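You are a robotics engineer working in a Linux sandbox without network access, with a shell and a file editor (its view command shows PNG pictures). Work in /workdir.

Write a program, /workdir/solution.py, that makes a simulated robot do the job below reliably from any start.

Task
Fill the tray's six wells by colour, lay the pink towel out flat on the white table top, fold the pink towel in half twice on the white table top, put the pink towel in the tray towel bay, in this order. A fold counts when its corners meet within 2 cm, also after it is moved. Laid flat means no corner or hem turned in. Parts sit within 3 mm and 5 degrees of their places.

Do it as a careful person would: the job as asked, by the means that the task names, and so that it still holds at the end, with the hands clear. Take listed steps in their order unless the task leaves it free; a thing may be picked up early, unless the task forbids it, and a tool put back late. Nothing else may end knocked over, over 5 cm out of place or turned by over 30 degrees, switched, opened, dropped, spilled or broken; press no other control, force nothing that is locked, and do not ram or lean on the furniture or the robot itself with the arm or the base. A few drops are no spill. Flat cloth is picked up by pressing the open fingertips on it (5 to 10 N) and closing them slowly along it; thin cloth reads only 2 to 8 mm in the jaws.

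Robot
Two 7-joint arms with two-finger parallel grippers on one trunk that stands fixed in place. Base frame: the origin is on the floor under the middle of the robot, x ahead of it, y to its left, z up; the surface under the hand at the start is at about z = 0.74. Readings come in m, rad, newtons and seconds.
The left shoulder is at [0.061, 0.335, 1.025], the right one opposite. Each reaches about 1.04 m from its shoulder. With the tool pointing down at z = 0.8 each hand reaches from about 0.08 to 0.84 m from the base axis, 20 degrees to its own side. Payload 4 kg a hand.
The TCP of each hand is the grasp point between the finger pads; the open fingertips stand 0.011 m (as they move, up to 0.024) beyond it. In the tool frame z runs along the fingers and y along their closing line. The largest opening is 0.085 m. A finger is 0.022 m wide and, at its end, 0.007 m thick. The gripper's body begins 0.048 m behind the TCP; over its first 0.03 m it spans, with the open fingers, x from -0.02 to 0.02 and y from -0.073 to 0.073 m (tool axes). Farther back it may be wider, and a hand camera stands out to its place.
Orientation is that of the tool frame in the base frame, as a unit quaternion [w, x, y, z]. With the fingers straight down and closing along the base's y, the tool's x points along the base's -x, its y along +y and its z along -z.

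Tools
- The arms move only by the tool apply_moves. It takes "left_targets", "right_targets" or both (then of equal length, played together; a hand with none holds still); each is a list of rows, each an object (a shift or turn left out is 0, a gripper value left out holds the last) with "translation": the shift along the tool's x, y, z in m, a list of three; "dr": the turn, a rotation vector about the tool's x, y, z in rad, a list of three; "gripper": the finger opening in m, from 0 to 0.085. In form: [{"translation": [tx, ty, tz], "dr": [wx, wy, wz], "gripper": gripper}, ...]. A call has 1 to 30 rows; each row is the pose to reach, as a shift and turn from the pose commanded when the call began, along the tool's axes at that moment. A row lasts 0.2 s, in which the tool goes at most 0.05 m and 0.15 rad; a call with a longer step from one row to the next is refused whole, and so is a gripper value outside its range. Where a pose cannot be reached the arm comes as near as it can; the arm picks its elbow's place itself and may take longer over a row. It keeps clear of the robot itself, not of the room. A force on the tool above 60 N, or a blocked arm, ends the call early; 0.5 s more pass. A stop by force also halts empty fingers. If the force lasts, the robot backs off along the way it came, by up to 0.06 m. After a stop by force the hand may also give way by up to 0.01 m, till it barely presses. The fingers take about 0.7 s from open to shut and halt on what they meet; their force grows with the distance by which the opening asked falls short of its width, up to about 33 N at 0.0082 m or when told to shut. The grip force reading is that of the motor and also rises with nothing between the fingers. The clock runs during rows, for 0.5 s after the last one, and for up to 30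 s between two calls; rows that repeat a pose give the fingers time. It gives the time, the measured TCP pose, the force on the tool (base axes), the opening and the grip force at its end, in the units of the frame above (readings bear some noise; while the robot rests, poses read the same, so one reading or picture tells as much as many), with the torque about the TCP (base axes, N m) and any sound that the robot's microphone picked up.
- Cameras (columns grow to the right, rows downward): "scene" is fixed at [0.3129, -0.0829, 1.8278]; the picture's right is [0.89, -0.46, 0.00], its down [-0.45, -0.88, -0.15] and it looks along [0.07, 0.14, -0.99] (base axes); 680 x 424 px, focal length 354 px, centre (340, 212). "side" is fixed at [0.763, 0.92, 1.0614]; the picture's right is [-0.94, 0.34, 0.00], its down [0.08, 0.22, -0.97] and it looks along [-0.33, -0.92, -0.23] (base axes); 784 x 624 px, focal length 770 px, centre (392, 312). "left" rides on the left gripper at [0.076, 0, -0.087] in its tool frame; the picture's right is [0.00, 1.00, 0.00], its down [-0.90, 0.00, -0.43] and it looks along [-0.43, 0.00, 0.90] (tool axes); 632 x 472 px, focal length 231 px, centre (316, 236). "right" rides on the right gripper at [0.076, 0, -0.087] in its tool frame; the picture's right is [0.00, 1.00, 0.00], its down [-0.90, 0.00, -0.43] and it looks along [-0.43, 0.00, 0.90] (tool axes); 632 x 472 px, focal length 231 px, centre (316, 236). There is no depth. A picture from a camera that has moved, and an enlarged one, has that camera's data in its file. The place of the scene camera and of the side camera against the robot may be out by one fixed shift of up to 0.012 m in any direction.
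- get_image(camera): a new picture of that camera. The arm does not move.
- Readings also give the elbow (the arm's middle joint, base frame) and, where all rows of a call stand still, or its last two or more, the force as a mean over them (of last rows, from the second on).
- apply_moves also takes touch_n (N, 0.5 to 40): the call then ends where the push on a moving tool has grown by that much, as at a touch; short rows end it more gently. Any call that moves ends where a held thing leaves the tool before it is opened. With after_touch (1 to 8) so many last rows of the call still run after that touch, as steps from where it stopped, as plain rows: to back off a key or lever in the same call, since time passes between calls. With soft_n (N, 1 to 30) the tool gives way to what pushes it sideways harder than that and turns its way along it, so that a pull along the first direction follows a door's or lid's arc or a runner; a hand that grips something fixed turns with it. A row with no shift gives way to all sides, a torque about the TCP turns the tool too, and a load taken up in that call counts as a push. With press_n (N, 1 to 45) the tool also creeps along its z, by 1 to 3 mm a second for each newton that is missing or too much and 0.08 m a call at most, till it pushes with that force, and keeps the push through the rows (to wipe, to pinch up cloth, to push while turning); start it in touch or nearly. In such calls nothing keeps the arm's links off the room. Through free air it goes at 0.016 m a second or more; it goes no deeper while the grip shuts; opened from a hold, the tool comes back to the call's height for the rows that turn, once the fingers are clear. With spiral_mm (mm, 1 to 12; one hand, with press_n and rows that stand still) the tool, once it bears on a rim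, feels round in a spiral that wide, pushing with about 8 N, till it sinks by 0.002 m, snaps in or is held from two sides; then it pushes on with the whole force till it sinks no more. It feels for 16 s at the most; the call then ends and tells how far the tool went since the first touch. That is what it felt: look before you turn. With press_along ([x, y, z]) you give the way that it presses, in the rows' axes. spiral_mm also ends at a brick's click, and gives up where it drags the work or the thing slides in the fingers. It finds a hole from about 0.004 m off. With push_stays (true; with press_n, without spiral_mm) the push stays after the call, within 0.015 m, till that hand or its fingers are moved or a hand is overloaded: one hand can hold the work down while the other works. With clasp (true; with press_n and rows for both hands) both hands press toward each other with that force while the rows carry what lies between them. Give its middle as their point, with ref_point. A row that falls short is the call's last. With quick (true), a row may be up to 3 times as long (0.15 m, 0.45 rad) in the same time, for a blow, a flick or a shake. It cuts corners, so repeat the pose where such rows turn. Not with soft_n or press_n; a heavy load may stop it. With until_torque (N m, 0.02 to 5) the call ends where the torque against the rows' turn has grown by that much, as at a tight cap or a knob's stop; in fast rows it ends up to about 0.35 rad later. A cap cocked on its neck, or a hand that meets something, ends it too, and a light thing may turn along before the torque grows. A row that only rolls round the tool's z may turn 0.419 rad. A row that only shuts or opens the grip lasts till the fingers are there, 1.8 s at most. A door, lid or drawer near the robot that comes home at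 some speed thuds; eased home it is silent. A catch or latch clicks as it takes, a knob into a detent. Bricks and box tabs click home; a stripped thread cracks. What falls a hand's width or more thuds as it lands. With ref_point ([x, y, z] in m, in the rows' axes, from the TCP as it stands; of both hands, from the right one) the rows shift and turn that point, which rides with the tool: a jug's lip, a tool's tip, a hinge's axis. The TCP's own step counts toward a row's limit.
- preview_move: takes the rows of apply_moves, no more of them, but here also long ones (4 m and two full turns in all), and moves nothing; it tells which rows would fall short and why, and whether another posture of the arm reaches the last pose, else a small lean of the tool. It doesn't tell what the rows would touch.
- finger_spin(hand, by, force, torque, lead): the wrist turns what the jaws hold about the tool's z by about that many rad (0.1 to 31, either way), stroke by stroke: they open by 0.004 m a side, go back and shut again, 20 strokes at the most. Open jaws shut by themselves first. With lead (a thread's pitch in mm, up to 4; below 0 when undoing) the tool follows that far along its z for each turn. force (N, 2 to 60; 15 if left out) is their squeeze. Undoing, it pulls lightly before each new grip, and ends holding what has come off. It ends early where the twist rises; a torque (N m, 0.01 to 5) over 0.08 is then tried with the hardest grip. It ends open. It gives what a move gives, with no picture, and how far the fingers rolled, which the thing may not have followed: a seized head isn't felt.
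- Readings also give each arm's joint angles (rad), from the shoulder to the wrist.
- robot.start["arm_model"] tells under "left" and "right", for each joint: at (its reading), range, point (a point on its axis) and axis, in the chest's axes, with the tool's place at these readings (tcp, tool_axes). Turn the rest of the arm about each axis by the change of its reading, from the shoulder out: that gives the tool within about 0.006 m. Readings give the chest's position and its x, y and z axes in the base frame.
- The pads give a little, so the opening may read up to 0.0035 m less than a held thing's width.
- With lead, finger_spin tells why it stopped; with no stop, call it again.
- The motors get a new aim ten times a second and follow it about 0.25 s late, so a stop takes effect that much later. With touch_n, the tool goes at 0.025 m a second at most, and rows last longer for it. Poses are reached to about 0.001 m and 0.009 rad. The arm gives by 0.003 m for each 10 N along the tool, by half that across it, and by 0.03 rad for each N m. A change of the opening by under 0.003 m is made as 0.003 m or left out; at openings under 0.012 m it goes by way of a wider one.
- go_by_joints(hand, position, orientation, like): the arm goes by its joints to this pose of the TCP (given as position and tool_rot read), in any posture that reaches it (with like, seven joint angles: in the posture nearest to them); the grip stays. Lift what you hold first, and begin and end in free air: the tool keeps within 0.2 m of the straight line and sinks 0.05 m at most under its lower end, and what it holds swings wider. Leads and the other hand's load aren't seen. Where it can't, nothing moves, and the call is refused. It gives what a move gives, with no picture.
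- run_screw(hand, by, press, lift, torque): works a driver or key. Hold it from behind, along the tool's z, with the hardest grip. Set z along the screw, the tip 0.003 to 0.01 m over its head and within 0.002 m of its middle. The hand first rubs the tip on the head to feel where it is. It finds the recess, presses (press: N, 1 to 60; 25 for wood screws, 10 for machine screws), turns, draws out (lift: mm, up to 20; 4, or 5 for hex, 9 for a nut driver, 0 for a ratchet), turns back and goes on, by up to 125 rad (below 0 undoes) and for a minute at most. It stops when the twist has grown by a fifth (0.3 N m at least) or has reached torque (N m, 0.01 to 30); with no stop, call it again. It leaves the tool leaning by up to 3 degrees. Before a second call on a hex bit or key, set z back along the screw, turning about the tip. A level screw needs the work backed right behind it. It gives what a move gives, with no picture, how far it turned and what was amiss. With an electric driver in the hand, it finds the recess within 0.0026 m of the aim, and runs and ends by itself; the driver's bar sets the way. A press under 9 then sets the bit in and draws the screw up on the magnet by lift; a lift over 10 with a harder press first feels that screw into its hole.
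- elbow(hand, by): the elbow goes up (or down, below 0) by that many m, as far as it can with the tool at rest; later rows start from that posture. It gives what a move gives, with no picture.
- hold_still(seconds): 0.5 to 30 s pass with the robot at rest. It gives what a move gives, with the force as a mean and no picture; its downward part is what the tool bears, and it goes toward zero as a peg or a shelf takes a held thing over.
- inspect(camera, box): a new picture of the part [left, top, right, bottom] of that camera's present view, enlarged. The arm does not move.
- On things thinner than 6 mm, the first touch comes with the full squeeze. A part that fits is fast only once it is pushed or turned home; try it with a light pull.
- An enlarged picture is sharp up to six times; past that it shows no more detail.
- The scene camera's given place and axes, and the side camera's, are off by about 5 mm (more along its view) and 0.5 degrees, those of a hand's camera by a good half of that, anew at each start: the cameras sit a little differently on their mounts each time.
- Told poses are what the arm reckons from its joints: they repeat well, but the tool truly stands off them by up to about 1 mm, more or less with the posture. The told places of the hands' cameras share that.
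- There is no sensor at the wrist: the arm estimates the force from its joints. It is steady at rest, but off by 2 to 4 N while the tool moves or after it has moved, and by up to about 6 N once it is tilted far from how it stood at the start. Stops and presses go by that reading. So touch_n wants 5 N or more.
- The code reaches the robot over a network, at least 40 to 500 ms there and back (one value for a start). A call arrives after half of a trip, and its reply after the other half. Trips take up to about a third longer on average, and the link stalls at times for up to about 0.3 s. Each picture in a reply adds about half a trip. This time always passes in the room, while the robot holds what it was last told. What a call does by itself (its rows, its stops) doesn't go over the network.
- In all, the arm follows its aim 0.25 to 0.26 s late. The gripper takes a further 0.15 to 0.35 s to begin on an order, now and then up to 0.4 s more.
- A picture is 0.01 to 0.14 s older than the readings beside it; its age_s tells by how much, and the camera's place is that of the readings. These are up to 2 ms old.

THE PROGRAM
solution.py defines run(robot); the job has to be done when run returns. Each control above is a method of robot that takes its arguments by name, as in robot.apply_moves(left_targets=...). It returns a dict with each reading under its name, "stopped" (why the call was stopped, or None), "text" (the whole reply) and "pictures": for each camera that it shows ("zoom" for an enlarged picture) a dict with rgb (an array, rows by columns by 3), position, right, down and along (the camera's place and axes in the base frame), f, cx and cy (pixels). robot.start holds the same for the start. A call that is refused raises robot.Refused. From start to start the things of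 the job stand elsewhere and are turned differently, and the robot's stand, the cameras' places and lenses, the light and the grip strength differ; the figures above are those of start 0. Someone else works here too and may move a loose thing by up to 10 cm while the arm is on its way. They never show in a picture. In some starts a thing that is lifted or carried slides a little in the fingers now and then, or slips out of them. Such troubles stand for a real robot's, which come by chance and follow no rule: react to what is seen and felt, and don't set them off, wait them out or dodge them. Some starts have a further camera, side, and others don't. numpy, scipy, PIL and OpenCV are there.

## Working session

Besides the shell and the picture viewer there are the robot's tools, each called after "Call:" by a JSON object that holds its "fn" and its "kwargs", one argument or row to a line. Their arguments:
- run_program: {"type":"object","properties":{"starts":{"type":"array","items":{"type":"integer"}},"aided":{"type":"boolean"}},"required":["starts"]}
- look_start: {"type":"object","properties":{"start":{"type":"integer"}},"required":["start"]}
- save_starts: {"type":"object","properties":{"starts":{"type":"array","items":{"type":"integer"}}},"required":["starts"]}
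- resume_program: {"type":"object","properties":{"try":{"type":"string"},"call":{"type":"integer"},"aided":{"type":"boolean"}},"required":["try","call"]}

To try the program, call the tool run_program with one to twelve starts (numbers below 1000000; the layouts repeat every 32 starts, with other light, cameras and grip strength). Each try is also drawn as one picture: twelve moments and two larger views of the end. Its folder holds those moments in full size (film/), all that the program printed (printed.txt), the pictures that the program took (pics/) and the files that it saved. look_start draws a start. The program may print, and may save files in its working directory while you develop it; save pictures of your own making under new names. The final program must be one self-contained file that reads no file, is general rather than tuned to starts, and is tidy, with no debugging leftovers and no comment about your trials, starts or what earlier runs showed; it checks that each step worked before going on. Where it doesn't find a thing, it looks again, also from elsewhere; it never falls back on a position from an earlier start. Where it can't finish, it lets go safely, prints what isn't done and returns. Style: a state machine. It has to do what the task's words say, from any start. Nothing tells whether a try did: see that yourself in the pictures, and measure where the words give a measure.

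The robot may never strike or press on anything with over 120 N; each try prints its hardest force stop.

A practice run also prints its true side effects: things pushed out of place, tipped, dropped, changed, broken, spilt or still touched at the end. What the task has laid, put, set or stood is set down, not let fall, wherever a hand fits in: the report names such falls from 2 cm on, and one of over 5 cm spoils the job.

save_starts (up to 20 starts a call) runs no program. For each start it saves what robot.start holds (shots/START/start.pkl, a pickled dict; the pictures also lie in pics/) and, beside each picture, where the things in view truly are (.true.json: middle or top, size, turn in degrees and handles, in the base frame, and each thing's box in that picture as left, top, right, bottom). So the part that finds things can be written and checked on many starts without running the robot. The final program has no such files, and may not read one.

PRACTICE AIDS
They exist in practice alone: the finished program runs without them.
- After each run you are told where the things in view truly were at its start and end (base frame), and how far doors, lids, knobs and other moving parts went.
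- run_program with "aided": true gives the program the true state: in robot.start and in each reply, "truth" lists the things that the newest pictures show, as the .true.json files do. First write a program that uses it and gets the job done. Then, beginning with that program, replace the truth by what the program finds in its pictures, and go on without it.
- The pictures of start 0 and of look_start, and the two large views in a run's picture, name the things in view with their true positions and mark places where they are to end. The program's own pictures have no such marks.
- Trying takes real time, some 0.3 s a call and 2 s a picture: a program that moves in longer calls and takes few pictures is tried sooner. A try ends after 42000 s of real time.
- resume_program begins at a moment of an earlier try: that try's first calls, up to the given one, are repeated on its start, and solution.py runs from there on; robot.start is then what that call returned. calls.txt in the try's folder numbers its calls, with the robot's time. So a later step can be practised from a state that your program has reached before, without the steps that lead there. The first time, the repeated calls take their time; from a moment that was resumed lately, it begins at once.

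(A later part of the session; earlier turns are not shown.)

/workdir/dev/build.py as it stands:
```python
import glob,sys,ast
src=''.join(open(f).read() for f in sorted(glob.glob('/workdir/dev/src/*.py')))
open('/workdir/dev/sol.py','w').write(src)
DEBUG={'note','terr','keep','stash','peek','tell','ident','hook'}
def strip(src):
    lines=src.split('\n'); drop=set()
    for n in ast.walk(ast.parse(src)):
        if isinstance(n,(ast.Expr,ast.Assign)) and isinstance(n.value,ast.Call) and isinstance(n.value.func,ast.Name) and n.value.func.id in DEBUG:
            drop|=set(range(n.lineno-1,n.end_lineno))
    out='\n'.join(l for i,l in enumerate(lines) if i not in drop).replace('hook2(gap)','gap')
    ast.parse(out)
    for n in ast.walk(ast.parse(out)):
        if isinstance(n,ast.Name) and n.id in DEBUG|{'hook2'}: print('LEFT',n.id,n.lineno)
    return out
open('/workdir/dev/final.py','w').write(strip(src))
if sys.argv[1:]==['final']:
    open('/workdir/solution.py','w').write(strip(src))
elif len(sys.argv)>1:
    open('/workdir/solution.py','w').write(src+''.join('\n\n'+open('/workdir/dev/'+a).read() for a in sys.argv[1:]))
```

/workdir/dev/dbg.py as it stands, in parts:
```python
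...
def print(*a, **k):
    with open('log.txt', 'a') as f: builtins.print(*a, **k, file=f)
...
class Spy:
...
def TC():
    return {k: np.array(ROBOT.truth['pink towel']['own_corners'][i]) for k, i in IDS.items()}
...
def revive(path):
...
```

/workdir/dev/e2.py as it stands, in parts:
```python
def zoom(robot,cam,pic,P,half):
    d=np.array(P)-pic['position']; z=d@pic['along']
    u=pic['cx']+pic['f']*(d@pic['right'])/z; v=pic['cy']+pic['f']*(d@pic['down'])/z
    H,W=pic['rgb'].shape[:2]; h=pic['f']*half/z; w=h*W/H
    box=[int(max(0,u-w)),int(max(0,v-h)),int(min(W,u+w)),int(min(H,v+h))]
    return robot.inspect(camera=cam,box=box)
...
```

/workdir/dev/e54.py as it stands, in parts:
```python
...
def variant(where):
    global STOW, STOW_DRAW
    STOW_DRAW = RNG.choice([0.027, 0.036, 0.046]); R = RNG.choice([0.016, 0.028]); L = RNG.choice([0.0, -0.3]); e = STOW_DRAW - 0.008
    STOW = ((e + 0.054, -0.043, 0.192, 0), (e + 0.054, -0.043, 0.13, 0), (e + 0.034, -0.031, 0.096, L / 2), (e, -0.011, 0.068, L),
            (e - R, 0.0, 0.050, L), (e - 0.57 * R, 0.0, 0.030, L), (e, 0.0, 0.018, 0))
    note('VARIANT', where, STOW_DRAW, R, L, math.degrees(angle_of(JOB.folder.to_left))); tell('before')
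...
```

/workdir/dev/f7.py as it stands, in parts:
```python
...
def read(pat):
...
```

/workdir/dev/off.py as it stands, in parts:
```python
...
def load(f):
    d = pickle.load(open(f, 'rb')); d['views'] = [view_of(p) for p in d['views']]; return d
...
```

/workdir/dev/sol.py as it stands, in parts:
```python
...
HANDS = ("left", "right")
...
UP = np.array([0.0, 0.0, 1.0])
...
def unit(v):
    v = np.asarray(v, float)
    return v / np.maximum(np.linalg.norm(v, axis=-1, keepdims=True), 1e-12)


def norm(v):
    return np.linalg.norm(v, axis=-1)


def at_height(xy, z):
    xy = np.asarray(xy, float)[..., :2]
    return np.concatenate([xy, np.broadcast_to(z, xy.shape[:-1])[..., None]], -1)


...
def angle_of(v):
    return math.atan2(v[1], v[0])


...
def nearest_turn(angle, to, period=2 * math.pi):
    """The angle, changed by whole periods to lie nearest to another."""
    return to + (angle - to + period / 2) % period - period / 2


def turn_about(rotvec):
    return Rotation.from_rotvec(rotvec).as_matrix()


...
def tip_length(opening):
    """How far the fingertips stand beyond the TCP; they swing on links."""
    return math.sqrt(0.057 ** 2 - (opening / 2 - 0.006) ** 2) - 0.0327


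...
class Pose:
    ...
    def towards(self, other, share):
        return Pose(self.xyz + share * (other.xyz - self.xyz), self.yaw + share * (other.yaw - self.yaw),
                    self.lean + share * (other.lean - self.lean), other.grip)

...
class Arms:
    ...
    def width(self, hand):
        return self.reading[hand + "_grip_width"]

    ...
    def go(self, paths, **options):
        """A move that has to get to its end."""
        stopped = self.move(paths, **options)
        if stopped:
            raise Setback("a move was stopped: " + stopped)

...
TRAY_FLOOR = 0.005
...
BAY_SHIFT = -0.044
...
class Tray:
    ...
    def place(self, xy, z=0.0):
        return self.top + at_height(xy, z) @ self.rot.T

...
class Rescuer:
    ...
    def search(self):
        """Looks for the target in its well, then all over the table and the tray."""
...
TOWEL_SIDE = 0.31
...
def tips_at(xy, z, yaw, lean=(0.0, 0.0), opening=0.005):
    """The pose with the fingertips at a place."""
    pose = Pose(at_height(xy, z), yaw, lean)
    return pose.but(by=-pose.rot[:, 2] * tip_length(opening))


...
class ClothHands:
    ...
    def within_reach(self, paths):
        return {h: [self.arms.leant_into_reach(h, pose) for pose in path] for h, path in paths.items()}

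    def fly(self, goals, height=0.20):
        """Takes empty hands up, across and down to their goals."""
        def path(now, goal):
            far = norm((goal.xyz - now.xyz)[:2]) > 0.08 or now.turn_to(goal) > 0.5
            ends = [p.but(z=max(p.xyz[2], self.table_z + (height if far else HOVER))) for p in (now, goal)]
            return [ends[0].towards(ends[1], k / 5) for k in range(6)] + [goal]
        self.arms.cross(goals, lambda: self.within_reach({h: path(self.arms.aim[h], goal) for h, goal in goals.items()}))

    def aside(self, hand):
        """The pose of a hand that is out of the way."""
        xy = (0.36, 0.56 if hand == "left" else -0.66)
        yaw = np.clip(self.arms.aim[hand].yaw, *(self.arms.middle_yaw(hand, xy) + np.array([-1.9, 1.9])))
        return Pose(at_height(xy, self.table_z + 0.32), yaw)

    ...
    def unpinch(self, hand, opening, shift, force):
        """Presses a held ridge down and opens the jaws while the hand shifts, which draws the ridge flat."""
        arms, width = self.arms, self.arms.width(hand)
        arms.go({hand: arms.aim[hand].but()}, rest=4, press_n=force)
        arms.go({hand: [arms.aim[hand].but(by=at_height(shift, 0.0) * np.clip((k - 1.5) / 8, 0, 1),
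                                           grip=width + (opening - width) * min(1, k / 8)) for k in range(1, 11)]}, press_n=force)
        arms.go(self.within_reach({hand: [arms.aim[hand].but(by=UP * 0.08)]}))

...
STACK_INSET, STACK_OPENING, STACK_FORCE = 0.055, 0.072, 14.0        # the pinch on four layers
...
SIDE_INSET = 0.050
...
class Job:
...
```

View /workdir/dev/m1.png

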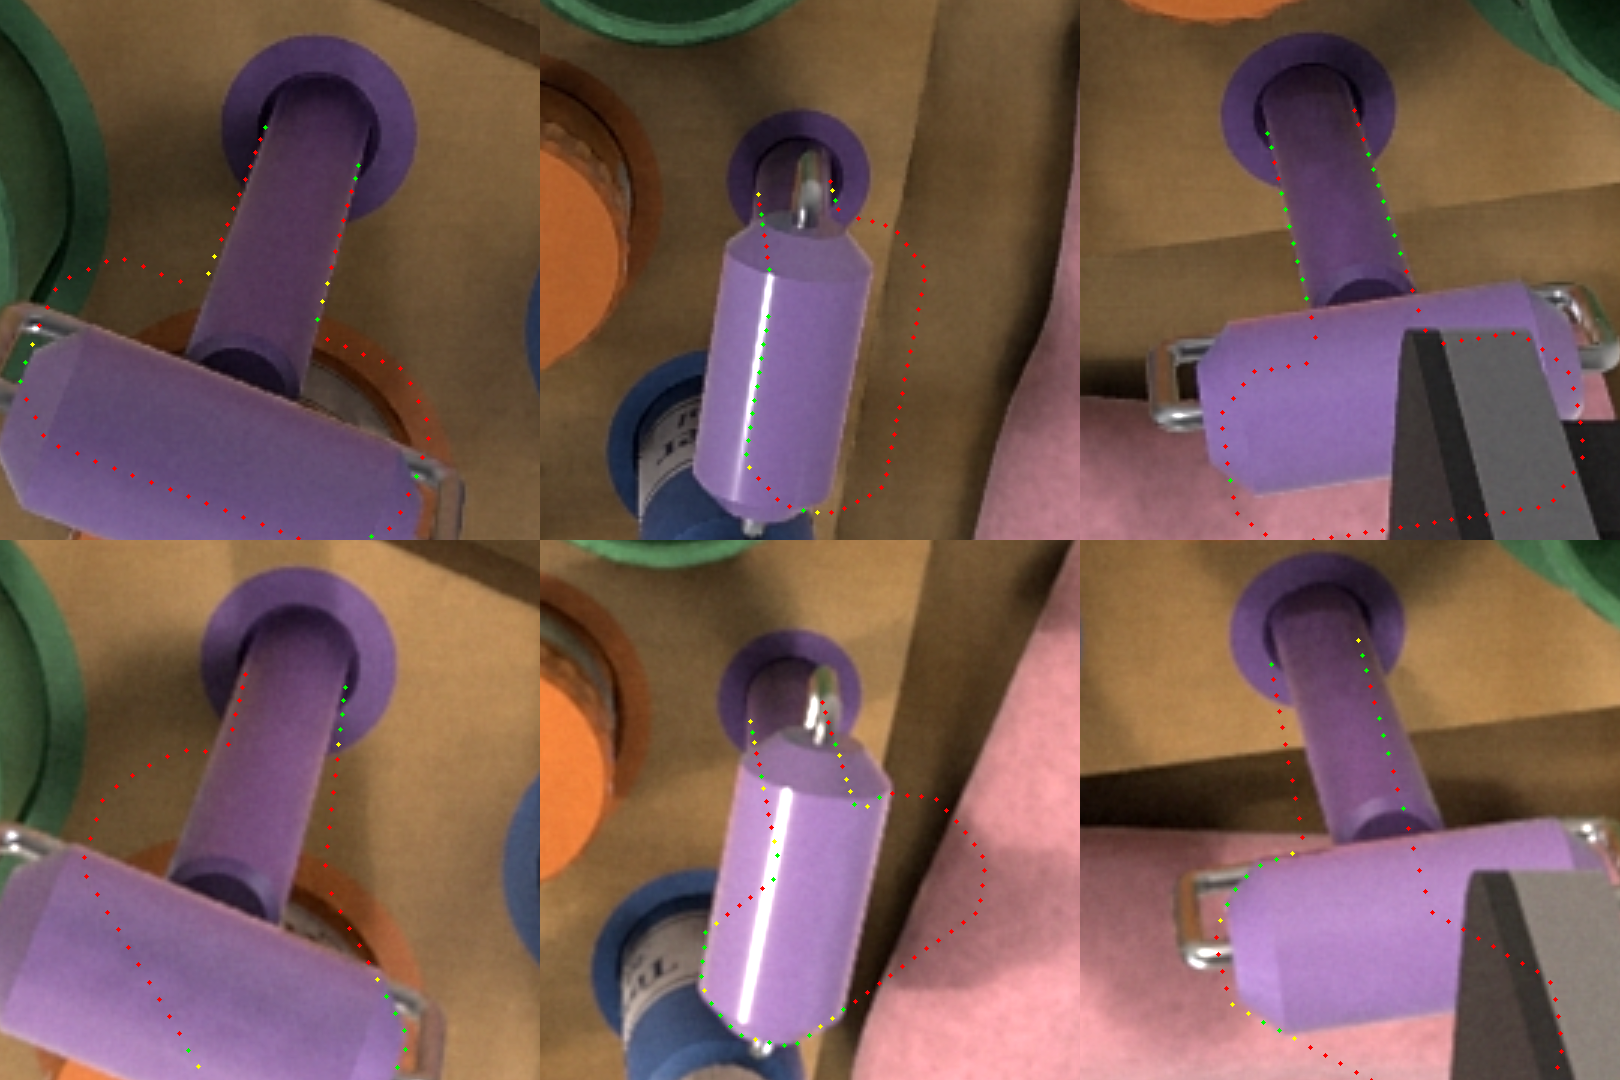

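```bash
cd /workdir/runs; cat > ../dev/g3.py <<'EOF'
import re,sys,glob,numpy as np
# per stow: true corners (along,across rel. to Bl) at pinched3/carried/held3/stowed
def pts(l):
    m=re.findall(r'(Tr|Tl|Bl|Br) (-?\d+) (-?\d+) (-?\d+)',l); return {a:np.array([float(b),float(c),float(d)]) for a,b,c,d in m}
def gap(p):
    a=np.array(list(p.values()))[:,:2]; return np.linalg.norm(a[:,None]-a,axis=-1).max()
def rel(p): return ' '.join('%s%d,%d'%(k,*(p[k]-p['Tl'])[:2]) for k in ('Br','Tr','Bl'))
for f in sorted(sum([glob.glob(p+'/log.txt') for p in sys.argv[1:]],[])):
    L=open(f).read().split('\n'); out=''; last=None; est=None
    for i,l in enumerate(L):
        if 'TELL end2' in l: last=pts(l)
        if 'EST' in l:
            est=float(l.split('EST')[1])
            if out: print(out,'est %.0f'%est); out=''
        if 'TELL pinched3' in l:
            if out: print(out)
            w=re.findall(r'(\d+) (-?\d+) w([\d.]+)',l); w=min(w,key=lambda x:float(x[2])); p=pts(l)
            out='%s c%s e%.0f g%.0f [%s] w%s z%s'%(f.split('/')[0][9:],l.split()[2],est,gap(last),rel(last),w[2],'/'.join('%d'%p[k][2] for k in ('Br','Tr','Tl','Bl')))
        if out and 'TELL carried' in l: out+=' c%.0f w%s'%(gap(pts(l)),min(re.findall(r'w([\d.]+)',l),key=float))
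        if out and 'TELL held3' in l: out+=' h%.0f'%gap(pts(l))
        if out and 'TELL stowed' in l: out+=' G%.0f [%s]'%(gap(pts(l)),rel(pts(l)))
        if out and 'in bay' in l: out+=' bay '+','.join('%.0f'%float(x) for x in re.findall(r'-?\d+\.\d*',l.split('in bay')[1]))
    if out: print(out)
EOF
python3 ../dev/g3.py '078_*'
```

```text
68 c1637 e12 g11 [Br-2,0 Tr-4,-10 Bl-3,1] w17.2 z3/11/14/20 c20 w16.0 h14 G16 [Br-2,-1 Tr-7,-13 Bl-2,2] bay 91,102,3,20 est 15
68 c2511 e16 g15 [Br1,7 Tr0,4 Bl0,15] w14.4 z3/8/17/20 c16 w13.6 h9 G25 [Br-15,3 Tr-1,0 Bl6,17] bay 86,94,-0,12 est 19
68 c3767 e17 g17 [Br4,13 Tr-5,5 Bl-8,15] w16.4 z3/10/17/21 c25 w16.0 h24 G65 [Br7,65 Tr-2,9 Bl-7,13] bay 87,98,-2,19 est 15
69 c870 e15 g13 [Br-3,9 Tr-7,-1 Bl0,10] w20.1 z3/3/15/23 c18 w16.8 h10 G22 [Br-7,21 Tr-7,8 Bl-2,2] bay 88,101,-4,21 est 19
69 c1514 e12 g11 [Br0,11 Tr-2,3 Bl-5,10] w24.1 z4/10/20/21 c33 w19.5 h15 G10 [Br-3,3 Tr-1,5 Bl-3,10] bay 92,90,-5,15 est 11
69 c1914 e17 g17 [Br1,17 Tr-4,9 Bl1,17] w23.1 z3/3/12/25 c21 w20.5 h10 G17 [Br1,6 Tr-5,1 Bl4,15] bay 96,90,4,-1 est 16
70 c319 e15 g15 [Br-1,-1 Tr-7,-13 Bl-6,2] w18.4 z4/12/15/21 c37 w17.2 h26 G69 [Br22,62 Tr10,38 Bl-7,-1] bay 91,98,3,21 est 13
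71 c903 e16 g15 [Br-1,9 Tr-3,6 Bl2,15] w16.8 z3/7/14/18 c19 w15.7 h11 G16 [Br-8,3 Tr-2,5 Bl3,14] bay 87,83,-4,-3 est 15
72 c648 e14 g13 [Br1,10 Tr-8,0 Bl-3,10] w18.3 z4/12/22/24 c26 w16.8 h14 G15 [Br-2,5 Tr0,5 Bl1,15] bay 90,79,-3,2 est 15
73 c324 e14 g16 [Br-2,3 Tr-10,-8 Bl0,4] w22.4 z3/12/15/21 c18 w17.6 h13 G20 [Br-5,3 Tr-13,-6 Bl0,9] bay 88,93,2,-5 est 16
74 c735 e17 g17 [Br-12,2 Tr-15,-3 Bl-3,9] w19.6 z3/10/22/29 c28 w16.1 h24 G19 [Br-12,3 Tr-14,0 Bl-1,14] bay 92,86,-4,-9 est 19
74 c1873 e17 g17 [Br-5,7 Tr-5,2 Bl6,15] w18.9 z2/6/19/19 c14 w16.4 h17 G18 [Br-7,7 Tr-6,3 Bl7,15] bay 92,81,-7,-5 est 17
74 c2486 e17 g17 [Br-15,5 Tr-11,3 Bl-1,14] w16.4 z2/8/18/19 c29 w15.0 h13 G28 [Br-24,5 Tr-12,3 Bl1,18] bay 95,83,-9,0 est 19
75 c367 e15 g15 [Br-2,13 Tr-12,4 Bl-1,14] w15.6 z3/8/14/19 c15 w15.2 h12 G15 [Br1,14 Tr-11,5 Bl1,14] bay 94,91,-4,8 est 15
76 c396 e14 g11 [Br2,7 Tr-4,-2 Bl-3,7] w17.2 z3/5/15/20 c13 w15.6 h9 G17 [Br-2,0 Tr-5,-3 Bl0,13] bay 95,97,4,7 est 16
76 c1985 e14 g20 [Br5,19 Tr0,12 Bl-2,14] w18.0 z3/11/20/20 c33 w16.4 h14 G15 [Br3,15 Tr3,11 Bl-1,14] bay 87,93,2,13 est 14
77 c1320 e16 g15 [Br-2,12 Tr-4,3 Bl4,14] w15.9 z4/9/15/21 c8 w15.7 h13 G11 [Br-7,9 Tr-1,10 Bl2,9] bay 86,89,-2,9 est 20
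77 c1805 e17 g17 [Br-8,9 Tr-14,1 Bl-2,13] w15.9 z3/10/15/22 c28 w15.1 h10 G16 [Br-15,5 Tr-11,4 Bl-1,13] bay 96,82,-7,3 est 18
78 c2503 e14 g15 [Br-5,8 Tr-10,1 Bl1,11] w17.3 z3/8/14/20 c23 w16.0 h9 G13 [Br-8,3 Tr-8,2 Bl1,12] bay 101,79,-14,0 est 14
78 c3499 e18 g19 [Br-12,8 Tr-19,1 Bl-6,12] w18.5 z3/3/4/20 c21 w16.8 h19 G23 [Br-11,4 Tr-19,-1 Bl-2,15] bay 94,89,-2,-2 est 20
79 c411 e13 g12 [Br1,9 Tr-3,2 Bl-4,11] w17.5 z4/9/14/21 c12 w16.0 h14 G14 [Br-2,3 Tr1,4 Bl0,14] bay 94,87,-4,5 est 14
79 c2025 e11 g10 [Br-2,8 Tr-5,2 Bl-5,9] w20.0 z3/10/17/24 c25 w16.0 h23 G15 [Br0,9 Tr-1,8 Bl-3,15] bay 90,81,-3,-3 est 15
```

```bash
cd /workdir/runs; cat > ../dev/g4.py <<'EOF'
import re,sys,glob,numpy as np
# corners relative to the hand at the stow stages
def pts(l):
    m=re.findall(r'(Tr|Tl|Bl|Br) (-?\d+) (-?\d+) (-?\d+)',l); return {a:np.array([float(b),float(c),float(d)]) for a,b,c,d in m}
for f in sorted(sum([glob.glob(p+'/log.txt') for p in sys.argv[1:]],[])):
    out=''
    for l in open(f):
        m=re.search(r'TELL (pinched3|carried|held3|stowed)',l)
        if not m: continue
        w=re.findall(r'(\d+) (-?\d+) w([\d.]+)',l); p=pts(l)
        if m[1]=='pinched3': h=int(np.argmin([float(x[2]) for x in w])); out='%s c%-4s %s'%(f.split('/')[0][9:],l.split()[2],'LR'[h])
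        xy=np.array([float(w[h][0]),float(w[h][1]),0])
        out+=' | '+' '.join('%3d,%3d,%3d'%tuple(p[k]-xy) for k in (('Br','Tr') if m[1]!='stowed' else ('Br',)))
        if m[1]=='stowed': print(out)
EOF
python3 ../dev/g4.py '078_*'
```

```text
68 c1637 L |  51,-33,  3  46,-42, 11 |  55, -6,157  49,-25,158 |  51,-35, 12  46,-44, 18 |  48,-44,  8
68 c2511 R |  47,-35,  3  46,-39,  8 |  49,-18,159  53,-24,166 |  48,-35, 10  50,-35, 16 |  32,-55,  8
68 c3767 R |  50,-36,  3  39,-43, 10 |  56, -4,154  50,-24,163 |  55,-22,  8  43,-42, 20 |  55, 16,  8
69 c870  L |  52,-27,  3  46,-36,  3 |  50,-10,160  45,-19,160 |  48,-31,  8  42,-37,  9 |  47, -9,  8
69 c1514 L |  51,-31,  4  48,-37, 10 |  52, -3,149  49,-23,162 |  50,-38, 21  49,-34, 31 |  43,-41,  9
69 c1914 L |  54,-33,  3  48,-39,  3 |  54,-11,158  51,-16,158 |  48,-37, 14  43,-41, 16 |  49,-69,  8
70 c319  R |  57,-24,  4  50,-40, 12 |  63, -2,172  55,-20,161 |  62,-17, 11  49,-35, 14 |  66, 13,  8
71 c903  R |  47,-30,  3  44,-33,  7 |  45,-12,152  49,-21,166 |  40,-38, 10  44,-36, 20 |  42,-59,  8
72 c648  L |  50,-34,  4  42,-41, 12 |  48,-12,149  45,-25,159 |  43,-42, 12  46,-41, 19 |  43,-55,  9
73 c324  R |  51,-33,  3  41,-43, 12 |  49,-17,155  41,-28,160 |  47,-39, 14  39,-43, 19 |  46,-67,  8
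74 c735  L |  39,-33,  3  34,-39, 10 |  38, -8,150  36,-26,160 |  41,-33,  8  37,-37, 13 |  39,-59,  8
74 c1873 L |  41,-31,  2  41,-36,  6 |  40,-16,161  42,-21,163 |  41,-31, 10  41,-35, 15 |  38,-57,  8
74 c2486 L |  37,-29,  2  40,-32,  8 |  36, -7,150  42,-24,162 |  33,-36,  8  39,-38, 14 |  27,-52,  8
75 c367  R |  48,-29,  3  36,-34,  8 |  49,-15,158  38,-23,162 |  47,-31,  8  36,-35, 13 |  47,-46,  8
76 c396  R |  53,-33,  3  47,-38,  5 |  50,-19,155  48,-25,161 |  44,-38, 14  42,-39, 20 |  46,-68,  8
76 c1985 R |  55,-29,  3  48,-34, 11 |  56, -3,156  52,-18,164 |  56,-29, 16  52,-29, 24 |  51,-35,  8
77 c1320 L |  46,-34,  4  43,-40,  9 |  45,-22,161  49,-24,170 |  44,-39, 11  49,-34, 15 |  46,-40,  8
77 c1805 L |  44,-31,  3  37,-37, 10 |  44, -5,153  42,-26,167 |  40,-35, 12  40,-37, 21 |  34,-48,  8
78 c2503 R |  41,-29,  3  35,-35,  8 |  42, -5,151  40,-24,165 |  40,-33,  8  40,-33, 13 |  41,-51,  8
78 c3499 R |  42,-32,  3  34,-37,  3 |  44, -5,153  38,-12,154 |  41,-34,  8  35,-37, 12 |  39,-68,  8
79 c411  R |  48,-32,  4  44,-36,  9 |  44,-20,157  47,-26,169 |  41,-40, 12  46,-35, 17 |  43,-58,  9
79 c2025 R |  49,-35,  3  44,-40, 10 |  49,-11,156  46,-28,166 |  50,-31, 11  50,-31, 18 |  49,-58,  9
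```

```bash
cd /workdir/dev; grep -n -i "variant\|shift\|draw" e49.py e50.py e51.py e52.py e53.py 2>/dev/null | cut -c1-210 | head -30; cat e54.py
```

```text
e52.py:22:        note('VARIANT', cycle, INSET, W, R, mode, P)
e52.py:29:        end = tray.place([0.0, BAY_SHIFT + 0.004])[:2] - rot @ body
e52.py:63:        note('in bay', (np.abs(tray.local(relief.outline) - [0.0, BAY_SHIFT]).max(0)) * 1000, (tray.local(relief.middle) - [0.0, BAY_SHIFT]) * 1000)
e53.py:13:        note('VARIANT', cycle, INSET, W, F)
e53.py:17:        end = tray.place([0.0, BAY_SHIFT + 0.012])[:2] - body
LIMIT = 1300
def hook2(gap): return 0.0 if gap < 0.024 else gap
def true_gap():
    ROBOT.get_image(camera='scene')
    c = np.array(ROBOT.truth['pink towel']['own_corners'])[:, :2]; return norm(c[:, None] - c).max()
def variant(where):
    global STOW, STOW_DRAW
    STOW_DRAW = RNG.choice([0.027, 0.036, 0.046]); R = RNG.choice([0.016, 0.028]); L = RNG.choice([0.0, -0.3]); e = STOW_DRAW - 0.008
    STOW = ((e + 0.054, -0.043, 0.192, 0), (e + 0.054, -0.043, 0.13, 0), (e + 0.034, -0.031, 0.096, L / 2), (e, -0.011, 0.068, L),
            (e - R, 0.0, 0.050, L), (e - 0.57 * R, 0.0, 0.030, L), (e, 0.0, 0.018, 0))
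    note('VARIANT', where, STOW_DRAW, R, L, math.degrees(angle_of(JOB.folder.to_left))); tell('before')
def from_truth():
    ROBOT.get_image(camera='scene')
    JOB.folder.stack = np.array([TC()[k][:2] for k in ('Br', 'Tr', 'Bl', 'Tl')])
def result():
    ROBOT.get_image(camera='scene'); t = ROBOT.truth['pink towel']
    note('RESULT top', t['top_z'] * 1000 - 740, 'centre', (np.array(t['centre'][:2]) - JOB.cloth.towel_at) * 1000); tell('after')
def run(robot):
    global JOB, ROBOT, RNG, CHECKED
    ROBOT = Spy(robot); CHECKED = False
    RNG = np.random.default_rng(int(robot.start['left_position'][0] * 1e5))
    JOB = Job(ROBOT); f = JOB.folder
    look = JOB.states['look at towel']
    JOB.states['look at towel'] = (1, lambda: look[1]() if JOB.arms.reading['time'] < LIMIT - 250 else 'done', look[2])
    def stow():
        variant('bay'); s = f.stow()
        if s == 'check bay': result()
        return s
    def bay():
        global CHECKED, TRAY_FLOOR
        try:
            f.check_bay(); note('ACCEPTED', true_gap() * 1000)
        except Setback as s: note('REJECTED', s, true_gap() * 1000)
        if not CHECKED:
            CHECKED = True
            try: JOB.check_all(); note('ALL OK')
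            except Setback as s: note('ALL BAD', s); JOB.wells.seated.update({c: np.eye(3) for c in KINDS if c not in JOB.wells.seated})
        if JOB.arms.reading['time'] > LIMIT: return 'done'
        if true_gap() > 0.026: return 'find room'
        from_truth(); variant('table')
        fake = Tray(at_height(JOB.cloth.place + [0.03, 0.0], 0.764), np.eye(3), {})
        f.sight_tray = lambda: fake; TRAY_FLOOR = 0.0; f.table_z += 0.005
        try: s = f.stow()
        finally: del f.sight_tray; TRAY_FLOOR = 0.005; f.table_z -= 0.005
        if s != 'check bay': return 'find room'
        result(); from_truth()
        if true_gap() > 0.026:
            f.mark_top_hem(f.stack[2], f.stack[2] + 0.14 * f.to_left, 4); return 'look at towel'
        return 'stow'
    JOB.states['stow'] = (3, stow, 'put down'); JOB.states['check bay'] = (3, bay, 'put down')
    JOB.run()
    print('calls', ROBOT.n)
```

```bash
cd /workdir/dev; sed -n 14,62p e52.py | cut -c1-220
```

```text
    f, tray, cloth, arms = JOB.folder, JOB.wells.tray, JOB.cloth, JOB.arms
    floor = 0.0
    for cycle in range(9):
        ROBOT.get_image(camera='scene')
        corner = np.array(ROBOT.truth['pink towel']['own_corners'])[:, :2].mean(0)
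        if cycle < 2: look_both(f, corner, floor)
        INSET, W, F = [(0.052, 0.066, 10.0), (0.058, 0.078, 10.0), (0.055, 0.072, 14.0)][RNG.integers(3)]
        R = RNG.choice([0.0, 0.016, 0.032]); mode = RNG.choice(['taut', 'taut', 'half', 'old']); P = RNG.choice([4.0, 8.0])
        note('VARIANT', cycle, INSET, W, R, mode, P)
        tell('before')
        start = corner + INSET * f.to_left - SIDE_INSET * f.to_far
        body = corner + TOWEL_SIDE / 4 * (f.to_left - f.to_far) - start
        turn = nearest_turn(angle_of(tray.rot[:2, 1]) - angle_of(f.to_left), 0)
        rot = turn_about(UP * turn)[:2, :2]
        along, across = rot @ f.to_left, rot @ f.to_far
        end = tray.place([0.0, BAY_SHIFT + 0.004])[:2] - rot @ body
        hand = min(HANDS, key=lambda h: max(norm(xy - arms.shoulder[h][:2]) for xy in (start, end + 0.05 * along)))
        other = HANDS[hand == "left"]
        yaw = nearest_turn(closing_yaw(f.to_left), arms.middle_yaw(hand, (start + end) / 2), math.pi)
        cloth.fly({other: cloth.aside(other)})
        cloth.nip({hand: arms.leant_into_reach(hand, tips_at(start, f.table_z + floor + 4 * LAYER, yaw, opening=W))}, W, F)
        tell('pinched3')
        w = arms.width(hand)
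        if w < 0.0165:
            a = arms.aim[hand]
            arms.go({hand: [a.but(by=at_height(-f.to_left * (W - w) / 2 * np.clip((k - 1.5) / 8, 0, 1), 0.0), grip=w + (W - w) * min(1, k / 8)) for k in range(1, 11)]}, press_n=7)
            arms.go(cloth.within_reach({hand: [arms.aim[hand].but(by=UP * 0.06)]})); tell('undone')
            continue
        lift = [tips_at(start + d * unit(body), f.table_z + z, yaw) for d, z in ((0.03, 0.083), (0.073, 0.198))]
        path = ((0.092, 0.192), (0.092, 0.13), (0.072, 0.096), (0.038, 0.066), (0.012, 0.044), (0.012 + 0.4 * R, 0.028), (0.012 + R, 0.018))
        lay = [tips_at(end + d * along - 0.6 * max(d - 0.02 - R * (z < 0.04), 0) * across, f.table_z + TRAY_FLOOR + z, yaw + turn) for d, z in path]
        arms.go(cloth.within_reach({hand: lift + [lift[-1].towards(lay[0], k / 4) for k in range(1, 5)]}), speed=0.18, rest=2)
        cloth.check_hold([hand])
        arms.go(cloth.within_reach({hand: lay[1:-1]}), speed=0.1, rest=2)
        idle = np.clip(arms.reading[hand + '_force'][2], -1, 3)
        arms.go(cloth.within_reach({hand: lay[-1:]}), speed=0.1)
        tell('held3')
        if mode == 'old':
            arms.go({hand: arms.aim[hand].but(grip=W + 0.01)}, press_n=7)
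        else:
            arms.go({hand: arms.aim[hand].but()}, rest=4, press_n=P + idle)
            T = (W - w) / 2 + R * (1 if mode == 'taut' else 0.5); a = arms.aim[hand]
            note('pressed', a.xyz[2] - tip_length(w) - 0.745, arms.reading[hand + '_force'][2], idle, T)
            arms.go({hand: [a.but(by=at_height(-along * T * np.clip((k - 1.5) / 8, 0, 1), 0.0), grip=w + (W - w) * min(1, k / 8)) for k in range(1, 11)]}, press_n=P + idle)
        arms.go(cloth.within_reach({hand: [arms.aim[hand].but(by=UP * 0.08)]}))
        tell('stowed')
        f.to_left, f.to_far = along, across
        cloth.towel_at = end + rot @ body
        relief = cloth.relief(); floor = TRAY_FLOOR
```

```bash
cd /workdir/runs; python3 - <<'EOF'
import pickle,glob
d=pickle.load(open(sorted(glob.glob('078_start70/k*'))[-3],'rb')); print(d['truth']['pink towel']); print(d['truth']['purple face roller'])
EOF
tail -22 078_start70/log.txt | head -12 | cut -c1-170; sed -n 312,330p 078_start70/calls.txt | tr '\n' ';'; ls 078_start70/pics | grep -c side; grep -n "TELL\|KEEP" 078_start70/log.txt | tail -9 | cut -c1-60;  grep -n "TELL\|KEEP" 078_start76/log.txt | sed -n 20,32p | cut -c1-60
```

```text
{'name': 'pink towel', 'centre': [0.35, 0.242, 0.763], 'corners': [[0.282, 0.179, 0.763], [0.411, 0.165, 0.757], [0.431, 0.301, 0.76], [0.277, 0.316, 0.758]], 'top_z': 0.79, 'own_corners': [[0.411, 0.165, 0.757], [0.421, 0.203, 0.748], [0.433, 0.227, 0.748], [0.404, 0.164, 0.765]], 'lies_open': 0.22}
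{'name': 'purple face roller', 'centre': [0.361, 0.345, 0.801], 'size': [0.05, 0.018, 0.113], 'yaw': 0.0, 'tilt': 0, 'foot_top_z': [0.745, 0.858]}
[ 548.6] == stow purple
[ 574.7] pinched {'right': 0.0184} {'right': np.float64(-0.4)}
   TELL pinched3 319 Tr 605 -209 12 Tl 608 -199 15 Bl 595 -203 21 Br 612 -193 4 | 360 560 w40.4 555 -169 w18.4
   TELL carried 321 Tr 380 287 161 Tl 378 281 182 Bl 367 275 190 Br 388 305 172 | 360 560 w40.4 325 307 w17.2
   TELL held3 323 Tr 415 219 14 Tl 421 228 29 Bl 407 221 34 Br 428 237 11 | 360 560 w40.4 366 254 w16.8
   TELL stowed 327 Tr 421 203 8 Tl 411 165 17 Bl 404 164 25 Br 433 227 8 | 360 560 w40.4 367 214 w72.8
[ 592.5] == check bay purple
   KEEP 17 relief call 346 0.22
[ 621.5] in bay [91.3424 98.2889] [ 3.1356 21.0778]
[ 621.5] packet? [143.0737 165.3071 147.0119 136.1827] 10.4224 11.8023 [0.9353 0.6006 0.2871 0.1311]
   KEEP 18 corner call 351 0.22
   HOOK right 3.8333333333333335 true-guess [ 4.1 -2.1] z 0.765 found-true [array([-0.3, -0.1]), array([-0.7,  6.7])]
312 558.8 s apply_moves;313 559.2 s get_image;314 562.9 s apply_moves;315 567.5 s apply_moves;316 569.2 s apply_moves;317 571.0 s apply_moves;318 574.7 s apply_moves;319 575.0 s get_image;320 581.1 s apply_moves;321 581.5 s get_image;322 585.6 s apply_moves;323 585.9 s get_image;324 588.0 s apply_moves;325 591.2 s apply_moves;326 592.5 s apply_moves;327 592.8 s get_image;328 598.6 s apply_moves;329 603.0 s apply_moves;330 603.4 s get_image;8
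153:   KEEP 15 relief call 305 0.27
155:   KEEP 16 corner call 310 0.27
160:   TELL pinched3 319 Tr 605 -209 12 Tl 608 -199 15 Bl 59
161:   TELL carried 321 Tr 380 287 161 Tl 378 281 182 Bl 367
162:   TELL held3 323 Tr 415 219 14 Tl 421 228 29 Bl 407 221
163:   TELL stowed 327 Tr 421 203 8 Tl 411 165 17 Bl 404 164
165:   KEEP 17 relief call 346 0.22
168:   KEEP 18 corner call 351 0.22
172:   KEEP 19 wells call 364 0.22
167:   TELL top2 352 Tr 602 -227 10 Tl 595 -43 97 Bl 592 -53
168:   TELL held2 354 Tr 602 -227 10 Tl 605 -147 50 Bl 595 -
169:   TELL open2 357 Tr 602 -227 7 Tl 615 -189 39 Bl 608 -1
171:   TELL end2 361 Tr 601 -227 5 Tl 605 -225 18 Bl 603 -20
172:   TELL end2 364 Tr 601 -227 5 Tl 605 -225 16 Bl 602 -21
174:   KEEP 17 relief call 376 0.27
176:   KEEP 18 corner call 381 0.27
181:   TELL pinched3 396 Tr 603 -206 5 Tl 605 -206 15 Bl 597
182:   TELL carried 398 Tr 374 282 161 Tl 377 276 173 Bl 369
183:   TELL held3 400 Tr 412 213 20 Tl 414 213 32 Bl 407 219
184:   TELL stowed 404 Tr 411 142 13 Tl 416 145 21 Bl 416 15
186:   KEEP 19 relief call 425 0.25
190:   KEEP 20 corner call 432 0.25
```

```bash
cd /workdir/runs; for s in 68 69 70 71 72 73 74 75 76 77 78 79; do grep -A1 "in bay" 078_start$s/log.txt | grep "packet?" | sed "s/^/$s /" | python3 -c "
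import sys,re
for l in sys.stdin: print(l[:2],' '.join('%.0f'%float(x) if float(x)>1.01 else '%.2f'%float(x) for x in re.findall(r'\d+\.\d*',l.split('packet?')[1])))"; done; cd ../dev; cat > e55.py <<'EOF'
import glob as _g, json
V = json.load(open('/workdir/dev/variant.json'))
def show(tag):
    ROBOT.get_image(camera='scene'); t = ROBOT.truth['pink towel']; p = ROBOT.truth['purple face roller']
    a = JOB.arms.pose(HAND); tip = a.xyz + a.rot[:, 2] * tip_length(JOB.arms.width(HAND)); c = TC()
    cs = np.array(list(c.values()))[:, :2]
    print(f'{tag:8s} tip', ((tip - at_height(JOB.wells.tray.top, 0.745)) * 1000).round().astype(int).tolist(), ' '.join(f'{k} %d,%d,%d' % tuple((c[k] - at_height(tip, 0.745)) * 1000) for k in ('Br', 'Tr', 'Tl', 'Bl')),
          'gap %.0f' % (norm(cs[:, None] - cs).max() * 1000), 'w%.1f' % (JOB.arms.width(HAND) * 1000), 'roller', p['tilt'], 'top', round(t['top_z'] * 1000 - 745), t['lies_open'],
          'box', ((np.array(t['corners'])[:, :2] - JOB.wells.tray.top[:2]) * 1000).round().astype(int).tolist())
    if V.get('pics'): ROBOT.inspect(camera='side', box=V['pics'])
def run(robot):
    global JOB, ROBOT, HAND
    ROBOT = Spy(robot); JOB = Job(ROBOT); revive(V['revive'])
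    f, arms, cloth, tray = JOB.folder, JOB.arms, JOB.cloth, JOB.wells.tray
    hand = HAND = min(HANDS, key=arms.width); arms.opening[hand] = 0.0
    start = arms.aim[hand].xyz[:2]; yaw = arms.aim[hand].yaw
    body = (TOWEL_SIDE / 4 - STACK_INSET) * f.to_left - (TOWEL_SIDE / 4 - SIDE_INSET) * f.to_far
    turn = nearest_turn(angle_of(tray.rot[:2, 1]) - angle_of(f.to_left), 0) + V.get('turn', 0)
    rot = turn_about(UP * turn)[:2, :2]
    along, across = rot @ f.to_left, rot @ f.to_far
    end = tray.place([0, BAY_SHIFT])[:2] - rot @ body + V['aim'][0] * along + V['aim'][1] * across
    show('pinched')
    lift = [tips_at(start + d * unit(body), f.table_z + z, yaw) for d, z in ((0.03, 0.083), (0.073, 0.198))]
    lay = [tips_at(end + a * along + b * across, f.table_z + TRAY_FLOOR + z, yaw + turn, lean * along) for a, b, z, lean in V['path']]
    arms.go(cloth.within_reach({hand: lift + [lift[-1].towards(lay[0], k / 4) for k in range(1, 5)]}), speed=0.18, rest=2)
    show('carried')
    for k, pose in enumerate(lay[1:]):
        arms.go(cloth.within_reach({hand: [pose]}), speed=0.1); show('lay%d' % k)
    cloth.unpinch(hand, V.get('opening', STACK_OPENING), -V['draw'] * along, V.get('force', 8.0))
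    show('stowed')
    cloth.fly({hand: cloth.aside(hand)}); show('end')
EOF
cat > variant.json <<'EOF'
{"revive": "/workdir/runs/078_start70/k16_corner.pkl", "aim": [0.018, -0.004], "draw": 0.040, "pics": [250, 200, 560, 450],
 "path": [[0.086, -0.040, 0.192, 0.0], [0.086, -0.040, 0.13, 0.0], [0.066, -0.026, 0.096, -0.15], [0.032, -0.005, 0.068, -0.3], [0.016, 0.006, 0.050, -0.3], [0.023, 0.003, 0.030, -0.3], [0.032, 0.0, 0.018, 0.0]]}
EOF
python3 - <<'EOF'
import json,glob,numpy as np
j=json.load(open(sorted(glob.glob('/workdir/runs/078_start70/pics/*side.json'))[0])); print(j)
for P in ([0.34,0.225,0.745],[0.34,0.3,0.95],[0.22,0.3,0.8],[0.46,0.15,0.8]):
    p=np.array(P)-j['position']; print(np.array([p@j['right'],p@j['down']])/(p@j['along'])*j['f']+[j['cx'],j['cy']])
EOF
python3 build.py dbg.py e55.py; cd ..; python3 -c "import solution; print('ok')"
```

```text
68 151 164 147 153 8 3 0.90 0.59 0.13 0.01
68 162 153 147 154 7 5 0.93 0.67 0.16 0.00
68 158 148 152 157 11 7 0.70 0.51 0.35 0.13
69 124 161 156 160 5 6 0.79 0.29 0.16 0.09
69 145 148 138 156 10 9 0.94 0.62 0.40 0.19
69 156 156 154 158 6 1 0.51 0.28 0.08 0.00
70 143 165 147 136 10 12 0.94 0.60 0.29 0.13
71 150 153 157 161 6 7 0.79 0.45 0.08 0.00
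72 154 148 142 156 13 8 0.87 0.62 0.33 0.17
73 159 157 154 159 7 1 0.50 0.21 0.03 0.00
74 149 154 150 156 12 2 0.89 0.73 0.19 0.01
74 148 151 152 154 11 6 0.91 0.51 0.15 0.00
74 155 151 158 157 11 4 0.87 0.56 0.08 0.00
75 159 157 149 164 12 2 0.72 0.35 0.04 0.00
76 160 160 151 160 8 3 0.46 0.14 0.00 0.00
76 149 143 150 155 12 8 0.90 0.58 0.35 0.09
77 141 160 150 162 6 1 0.86 0.41 0.06 0.00
77 145 147 150 158 14 9 0.86 0.55 0.32 0.06
78 142 158 150 152 12 2 0.91 0.60 0.19 0.00
78 156 154 154 160 12 3 0.62 0.18 0.09 0.01
79 150 153 147 162 8 2 0.91 0.58 0.21 0.06
79 150 150 148 162 6 2 0.88 0.62 0.26 0.05
{'position': [0.0363, -0.8401, 1.1199], 'right': [0.9072, -0.4207, 0.0], 'down': [-0.1052, -0.2269, -0.9682], 'along': [0.4073, 0.8784, -0.2501], 'f': 857.2, 'cx': 392.0, 'cy': 312.0, 'age_s': 0.05}
[263.7066427  378.43068881]
[242.14843607 219.39726124]
[159.97135834 335.51015285]
[367.44045774 342.93407662]
ok
```

```bash
cd /workdir/dev; sed -i 's/\[250, 200, 560, 450\]/[140, 200, 400, 410]/' variant.json
```

```text
(no output)
```

Call:
{"fn": "resume_program", "kwargs": {
  "try": "078_start70",
  "call": 319,
  "aided": true
}}

```text
start 70: the program ran to its end; ended at 613 s after 31 calls; force stops 0; side effects: none; picture: runs/079_start70/film.png
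truly, at the start (base frame, m): green mask cup middle [0.497, 0.355, 0.763], turned -88.0 degrees; orange scrub pot middle [0.496, 0.273, 0.765], turned -115.0 degrees; blue toner flask middle [0.565, 0.095, 0.783], turned -26.0 degrees; black charcoal tub middle [0.632, -0.067, 0.766], turned 56.0 degrees; red balm stick middle [0.593, 0.023, 0.771], turned 32.0 degrees; purple face roller middle [0.766, 0.399, 0.796], turned -25.0 degrees; pink towel middle [0.757, 0.215, 0.758], its own corners [[0.773, 0.225, 0.743], [0.871, 0.178, 0.744], [0.646, 0.14, 0.743], [0.733, 0.34, 0.744]], 37% lying open; white table top top [0.558, -0.256, 0.74], turned 90.0 degrees; tray towel bay top [0.34, 0.225, 0.745], turned 90.0 degrees; facial tray middle [0.34, 0.269, 0.752], turned -90.0 degrees; roller holder middle [0.598, 0.394, 0.753], turned -90.0 degrees
truly, at the end (base frame, m): green mask cup middle [0.415, 0.374, 0.768], turned -88.0 degrees; orange scrub pot middle [0.353, 0.393, 0.77], turned -69.0 degrees; blue toner flask middle [0.311, 0.351, 0.788], turned -26.0 degrees; black charcoal tub middle [0.255, 0.367, 0.771], turned 9.0 degrees; red balm stick middle [0.292, 0.4, 0.776], turned 92.0 degrees; purple face roller middle [0.361, 0.345, 0.801], turned 0.0 degrees; pink towel middle [0.352, 0.239, 0.763], its own corners [[0.416, 0.163, 0.761], [0.423, 0.195, 0.748], [0.435, 0.22, 0.748], [0.408, 0.163, 0.77]], 22% lying open; white table top top [0.558, -0.256, 0.74], turned 90.0 degrees; tray towel bay top [0.34, 0.225, 0.745], turned 90.0 degrees; folded grey t-shirt middle [0.412, -0.79, 0.769], turned -89.0 degrees; folded grey t-shirt middle [0.429, -0.785, 0.749], turned -91.0 degrees; facial tray middle [0.34, 0.269, 0.752], turned -90.0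 degrees; roller holder middle [0.598, 0.394, 0.753], turned -90.0 degrees
```

```bash
cd /workdir/runs; cat 079_start70/log.txt; cat > ../dev/zs.py <<'EOF'
import sys,glob,cv2,numpy as np
fs=sorted(glob.glob(sys.argv[1]+'/pics/*zoom.png'),key=lambda f:int(f.split('/')[-1].split('_')[0]))
fs=fs[int(sys.argv[2]):int(sys.argv[3])]
ims=[cv2.resize(cv2.imread(f),(480,388),interpolation=cv2.INTER_AREA) for f in fs]
while len(ims)%4: ims.append(ims[0]*0)
cv2.imwrite('/workdir/dev/m1.png',np.clip(1.3*np.vstack([np.hstack(ims[i:i+4]) for i in range(0,len(ims),4)]),0,255).astype(np.uint8))
EOF
python3 ../dev/zs.py 079_start70 -9 -1
```

```text
pinched  tip [212, -436, 7] Br 56,-24,-1 Tr 49,-40,7 Tl 52,-30,10 Bl 39,-34,16 gap 20 w18.4 roller 0 top 46 0.21 box [[115, -346], [116, -494], [261, -476], [262, -359]]
carried  tip [-18, 39, 184] Br 62,-4,166 Tr 53,-22,155 Tl 52,-28,177 Bl 41,-34,185 gap 37 w17.2 roller 0 top 223 0.14 box [[-82, -18], [35, 10], [50, 72], [-97, 94]]
lay0     tip [-16, 38, 130] Br 62,-6,110 Tr 53,-23,100 Tl 52,-29,122 Bl 41,-34,131 gap 35 w17.2 roller 0 top 168 0.13 box [[-82, -21], [36, 9], [51, 63], [-91, 96]]
lay1     tip [-1, 20, 96] Br 61,-3,76 Tr 53,-23,67 Tl 50,-30,92 Bl 40,-33,100 gap 37 w16.8 roller 0 top 135 0.15 box [[-61, -43], [49, -10], [62, 63], [-90, 81]]
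lay2     tip [20, -13, 68] Br 63,-2,47 Tr 55,-25,39 Tl 49,-32,68 Bl 41,-33,74 gap 38 w16.8 roller 0 top 106 0.17 box [[-43, -72], [69, -46], [84, 37], [-71, 56]]
lay3     tip [31, -31, 49] Br 60,3,26 Tr 50,-21,15 Tl 48,-32,51 Bl 40,-33,58 gap 42 w16.4 roller 0 top 87 0.19 box [[-65, 52], [-47, -83], [79, -63], [90, 33]]
lay4     tip [27, -24, 30] Br 60,-8,8 Tr 50,-29,8 Tl 49,-30,34 Bl 39,-33,41 gap 33 w16.4 roller 0 top 69 0.19 box [[-66, 57], [-48, -82], [77, -54], [89, 40]]
lay5     tip [25, -16, 21] Br 62,-16,3 Tr 46,-36,8 Tl 54,-26,22 Bl 39,-33,29 gap 29 w16.8 roller 0 top 60 0.18 box [[-68, 56], [-53, -81], [71, -53], [86, 48]]
stowed   tip [24, -55, 94] Br 67,7,3 Tr 55,-17,3 Tl 48,-49,16 Bl 40,-49,25 gap 63 w72.8 roller 0 top 47 0.22 box [[-73, -91], [72, -104], [89, 29], [-62, 50]]
end      tip [16, -926, 303] Br 75,879,3 Tr 63,854,3 Tl 56,822,16 Bl 48,822,25 gap 63 w72.8 roller 0 top 47 0.22 box [[-73, -91], [72, -104], [89, 29], [-62, 50]]
```

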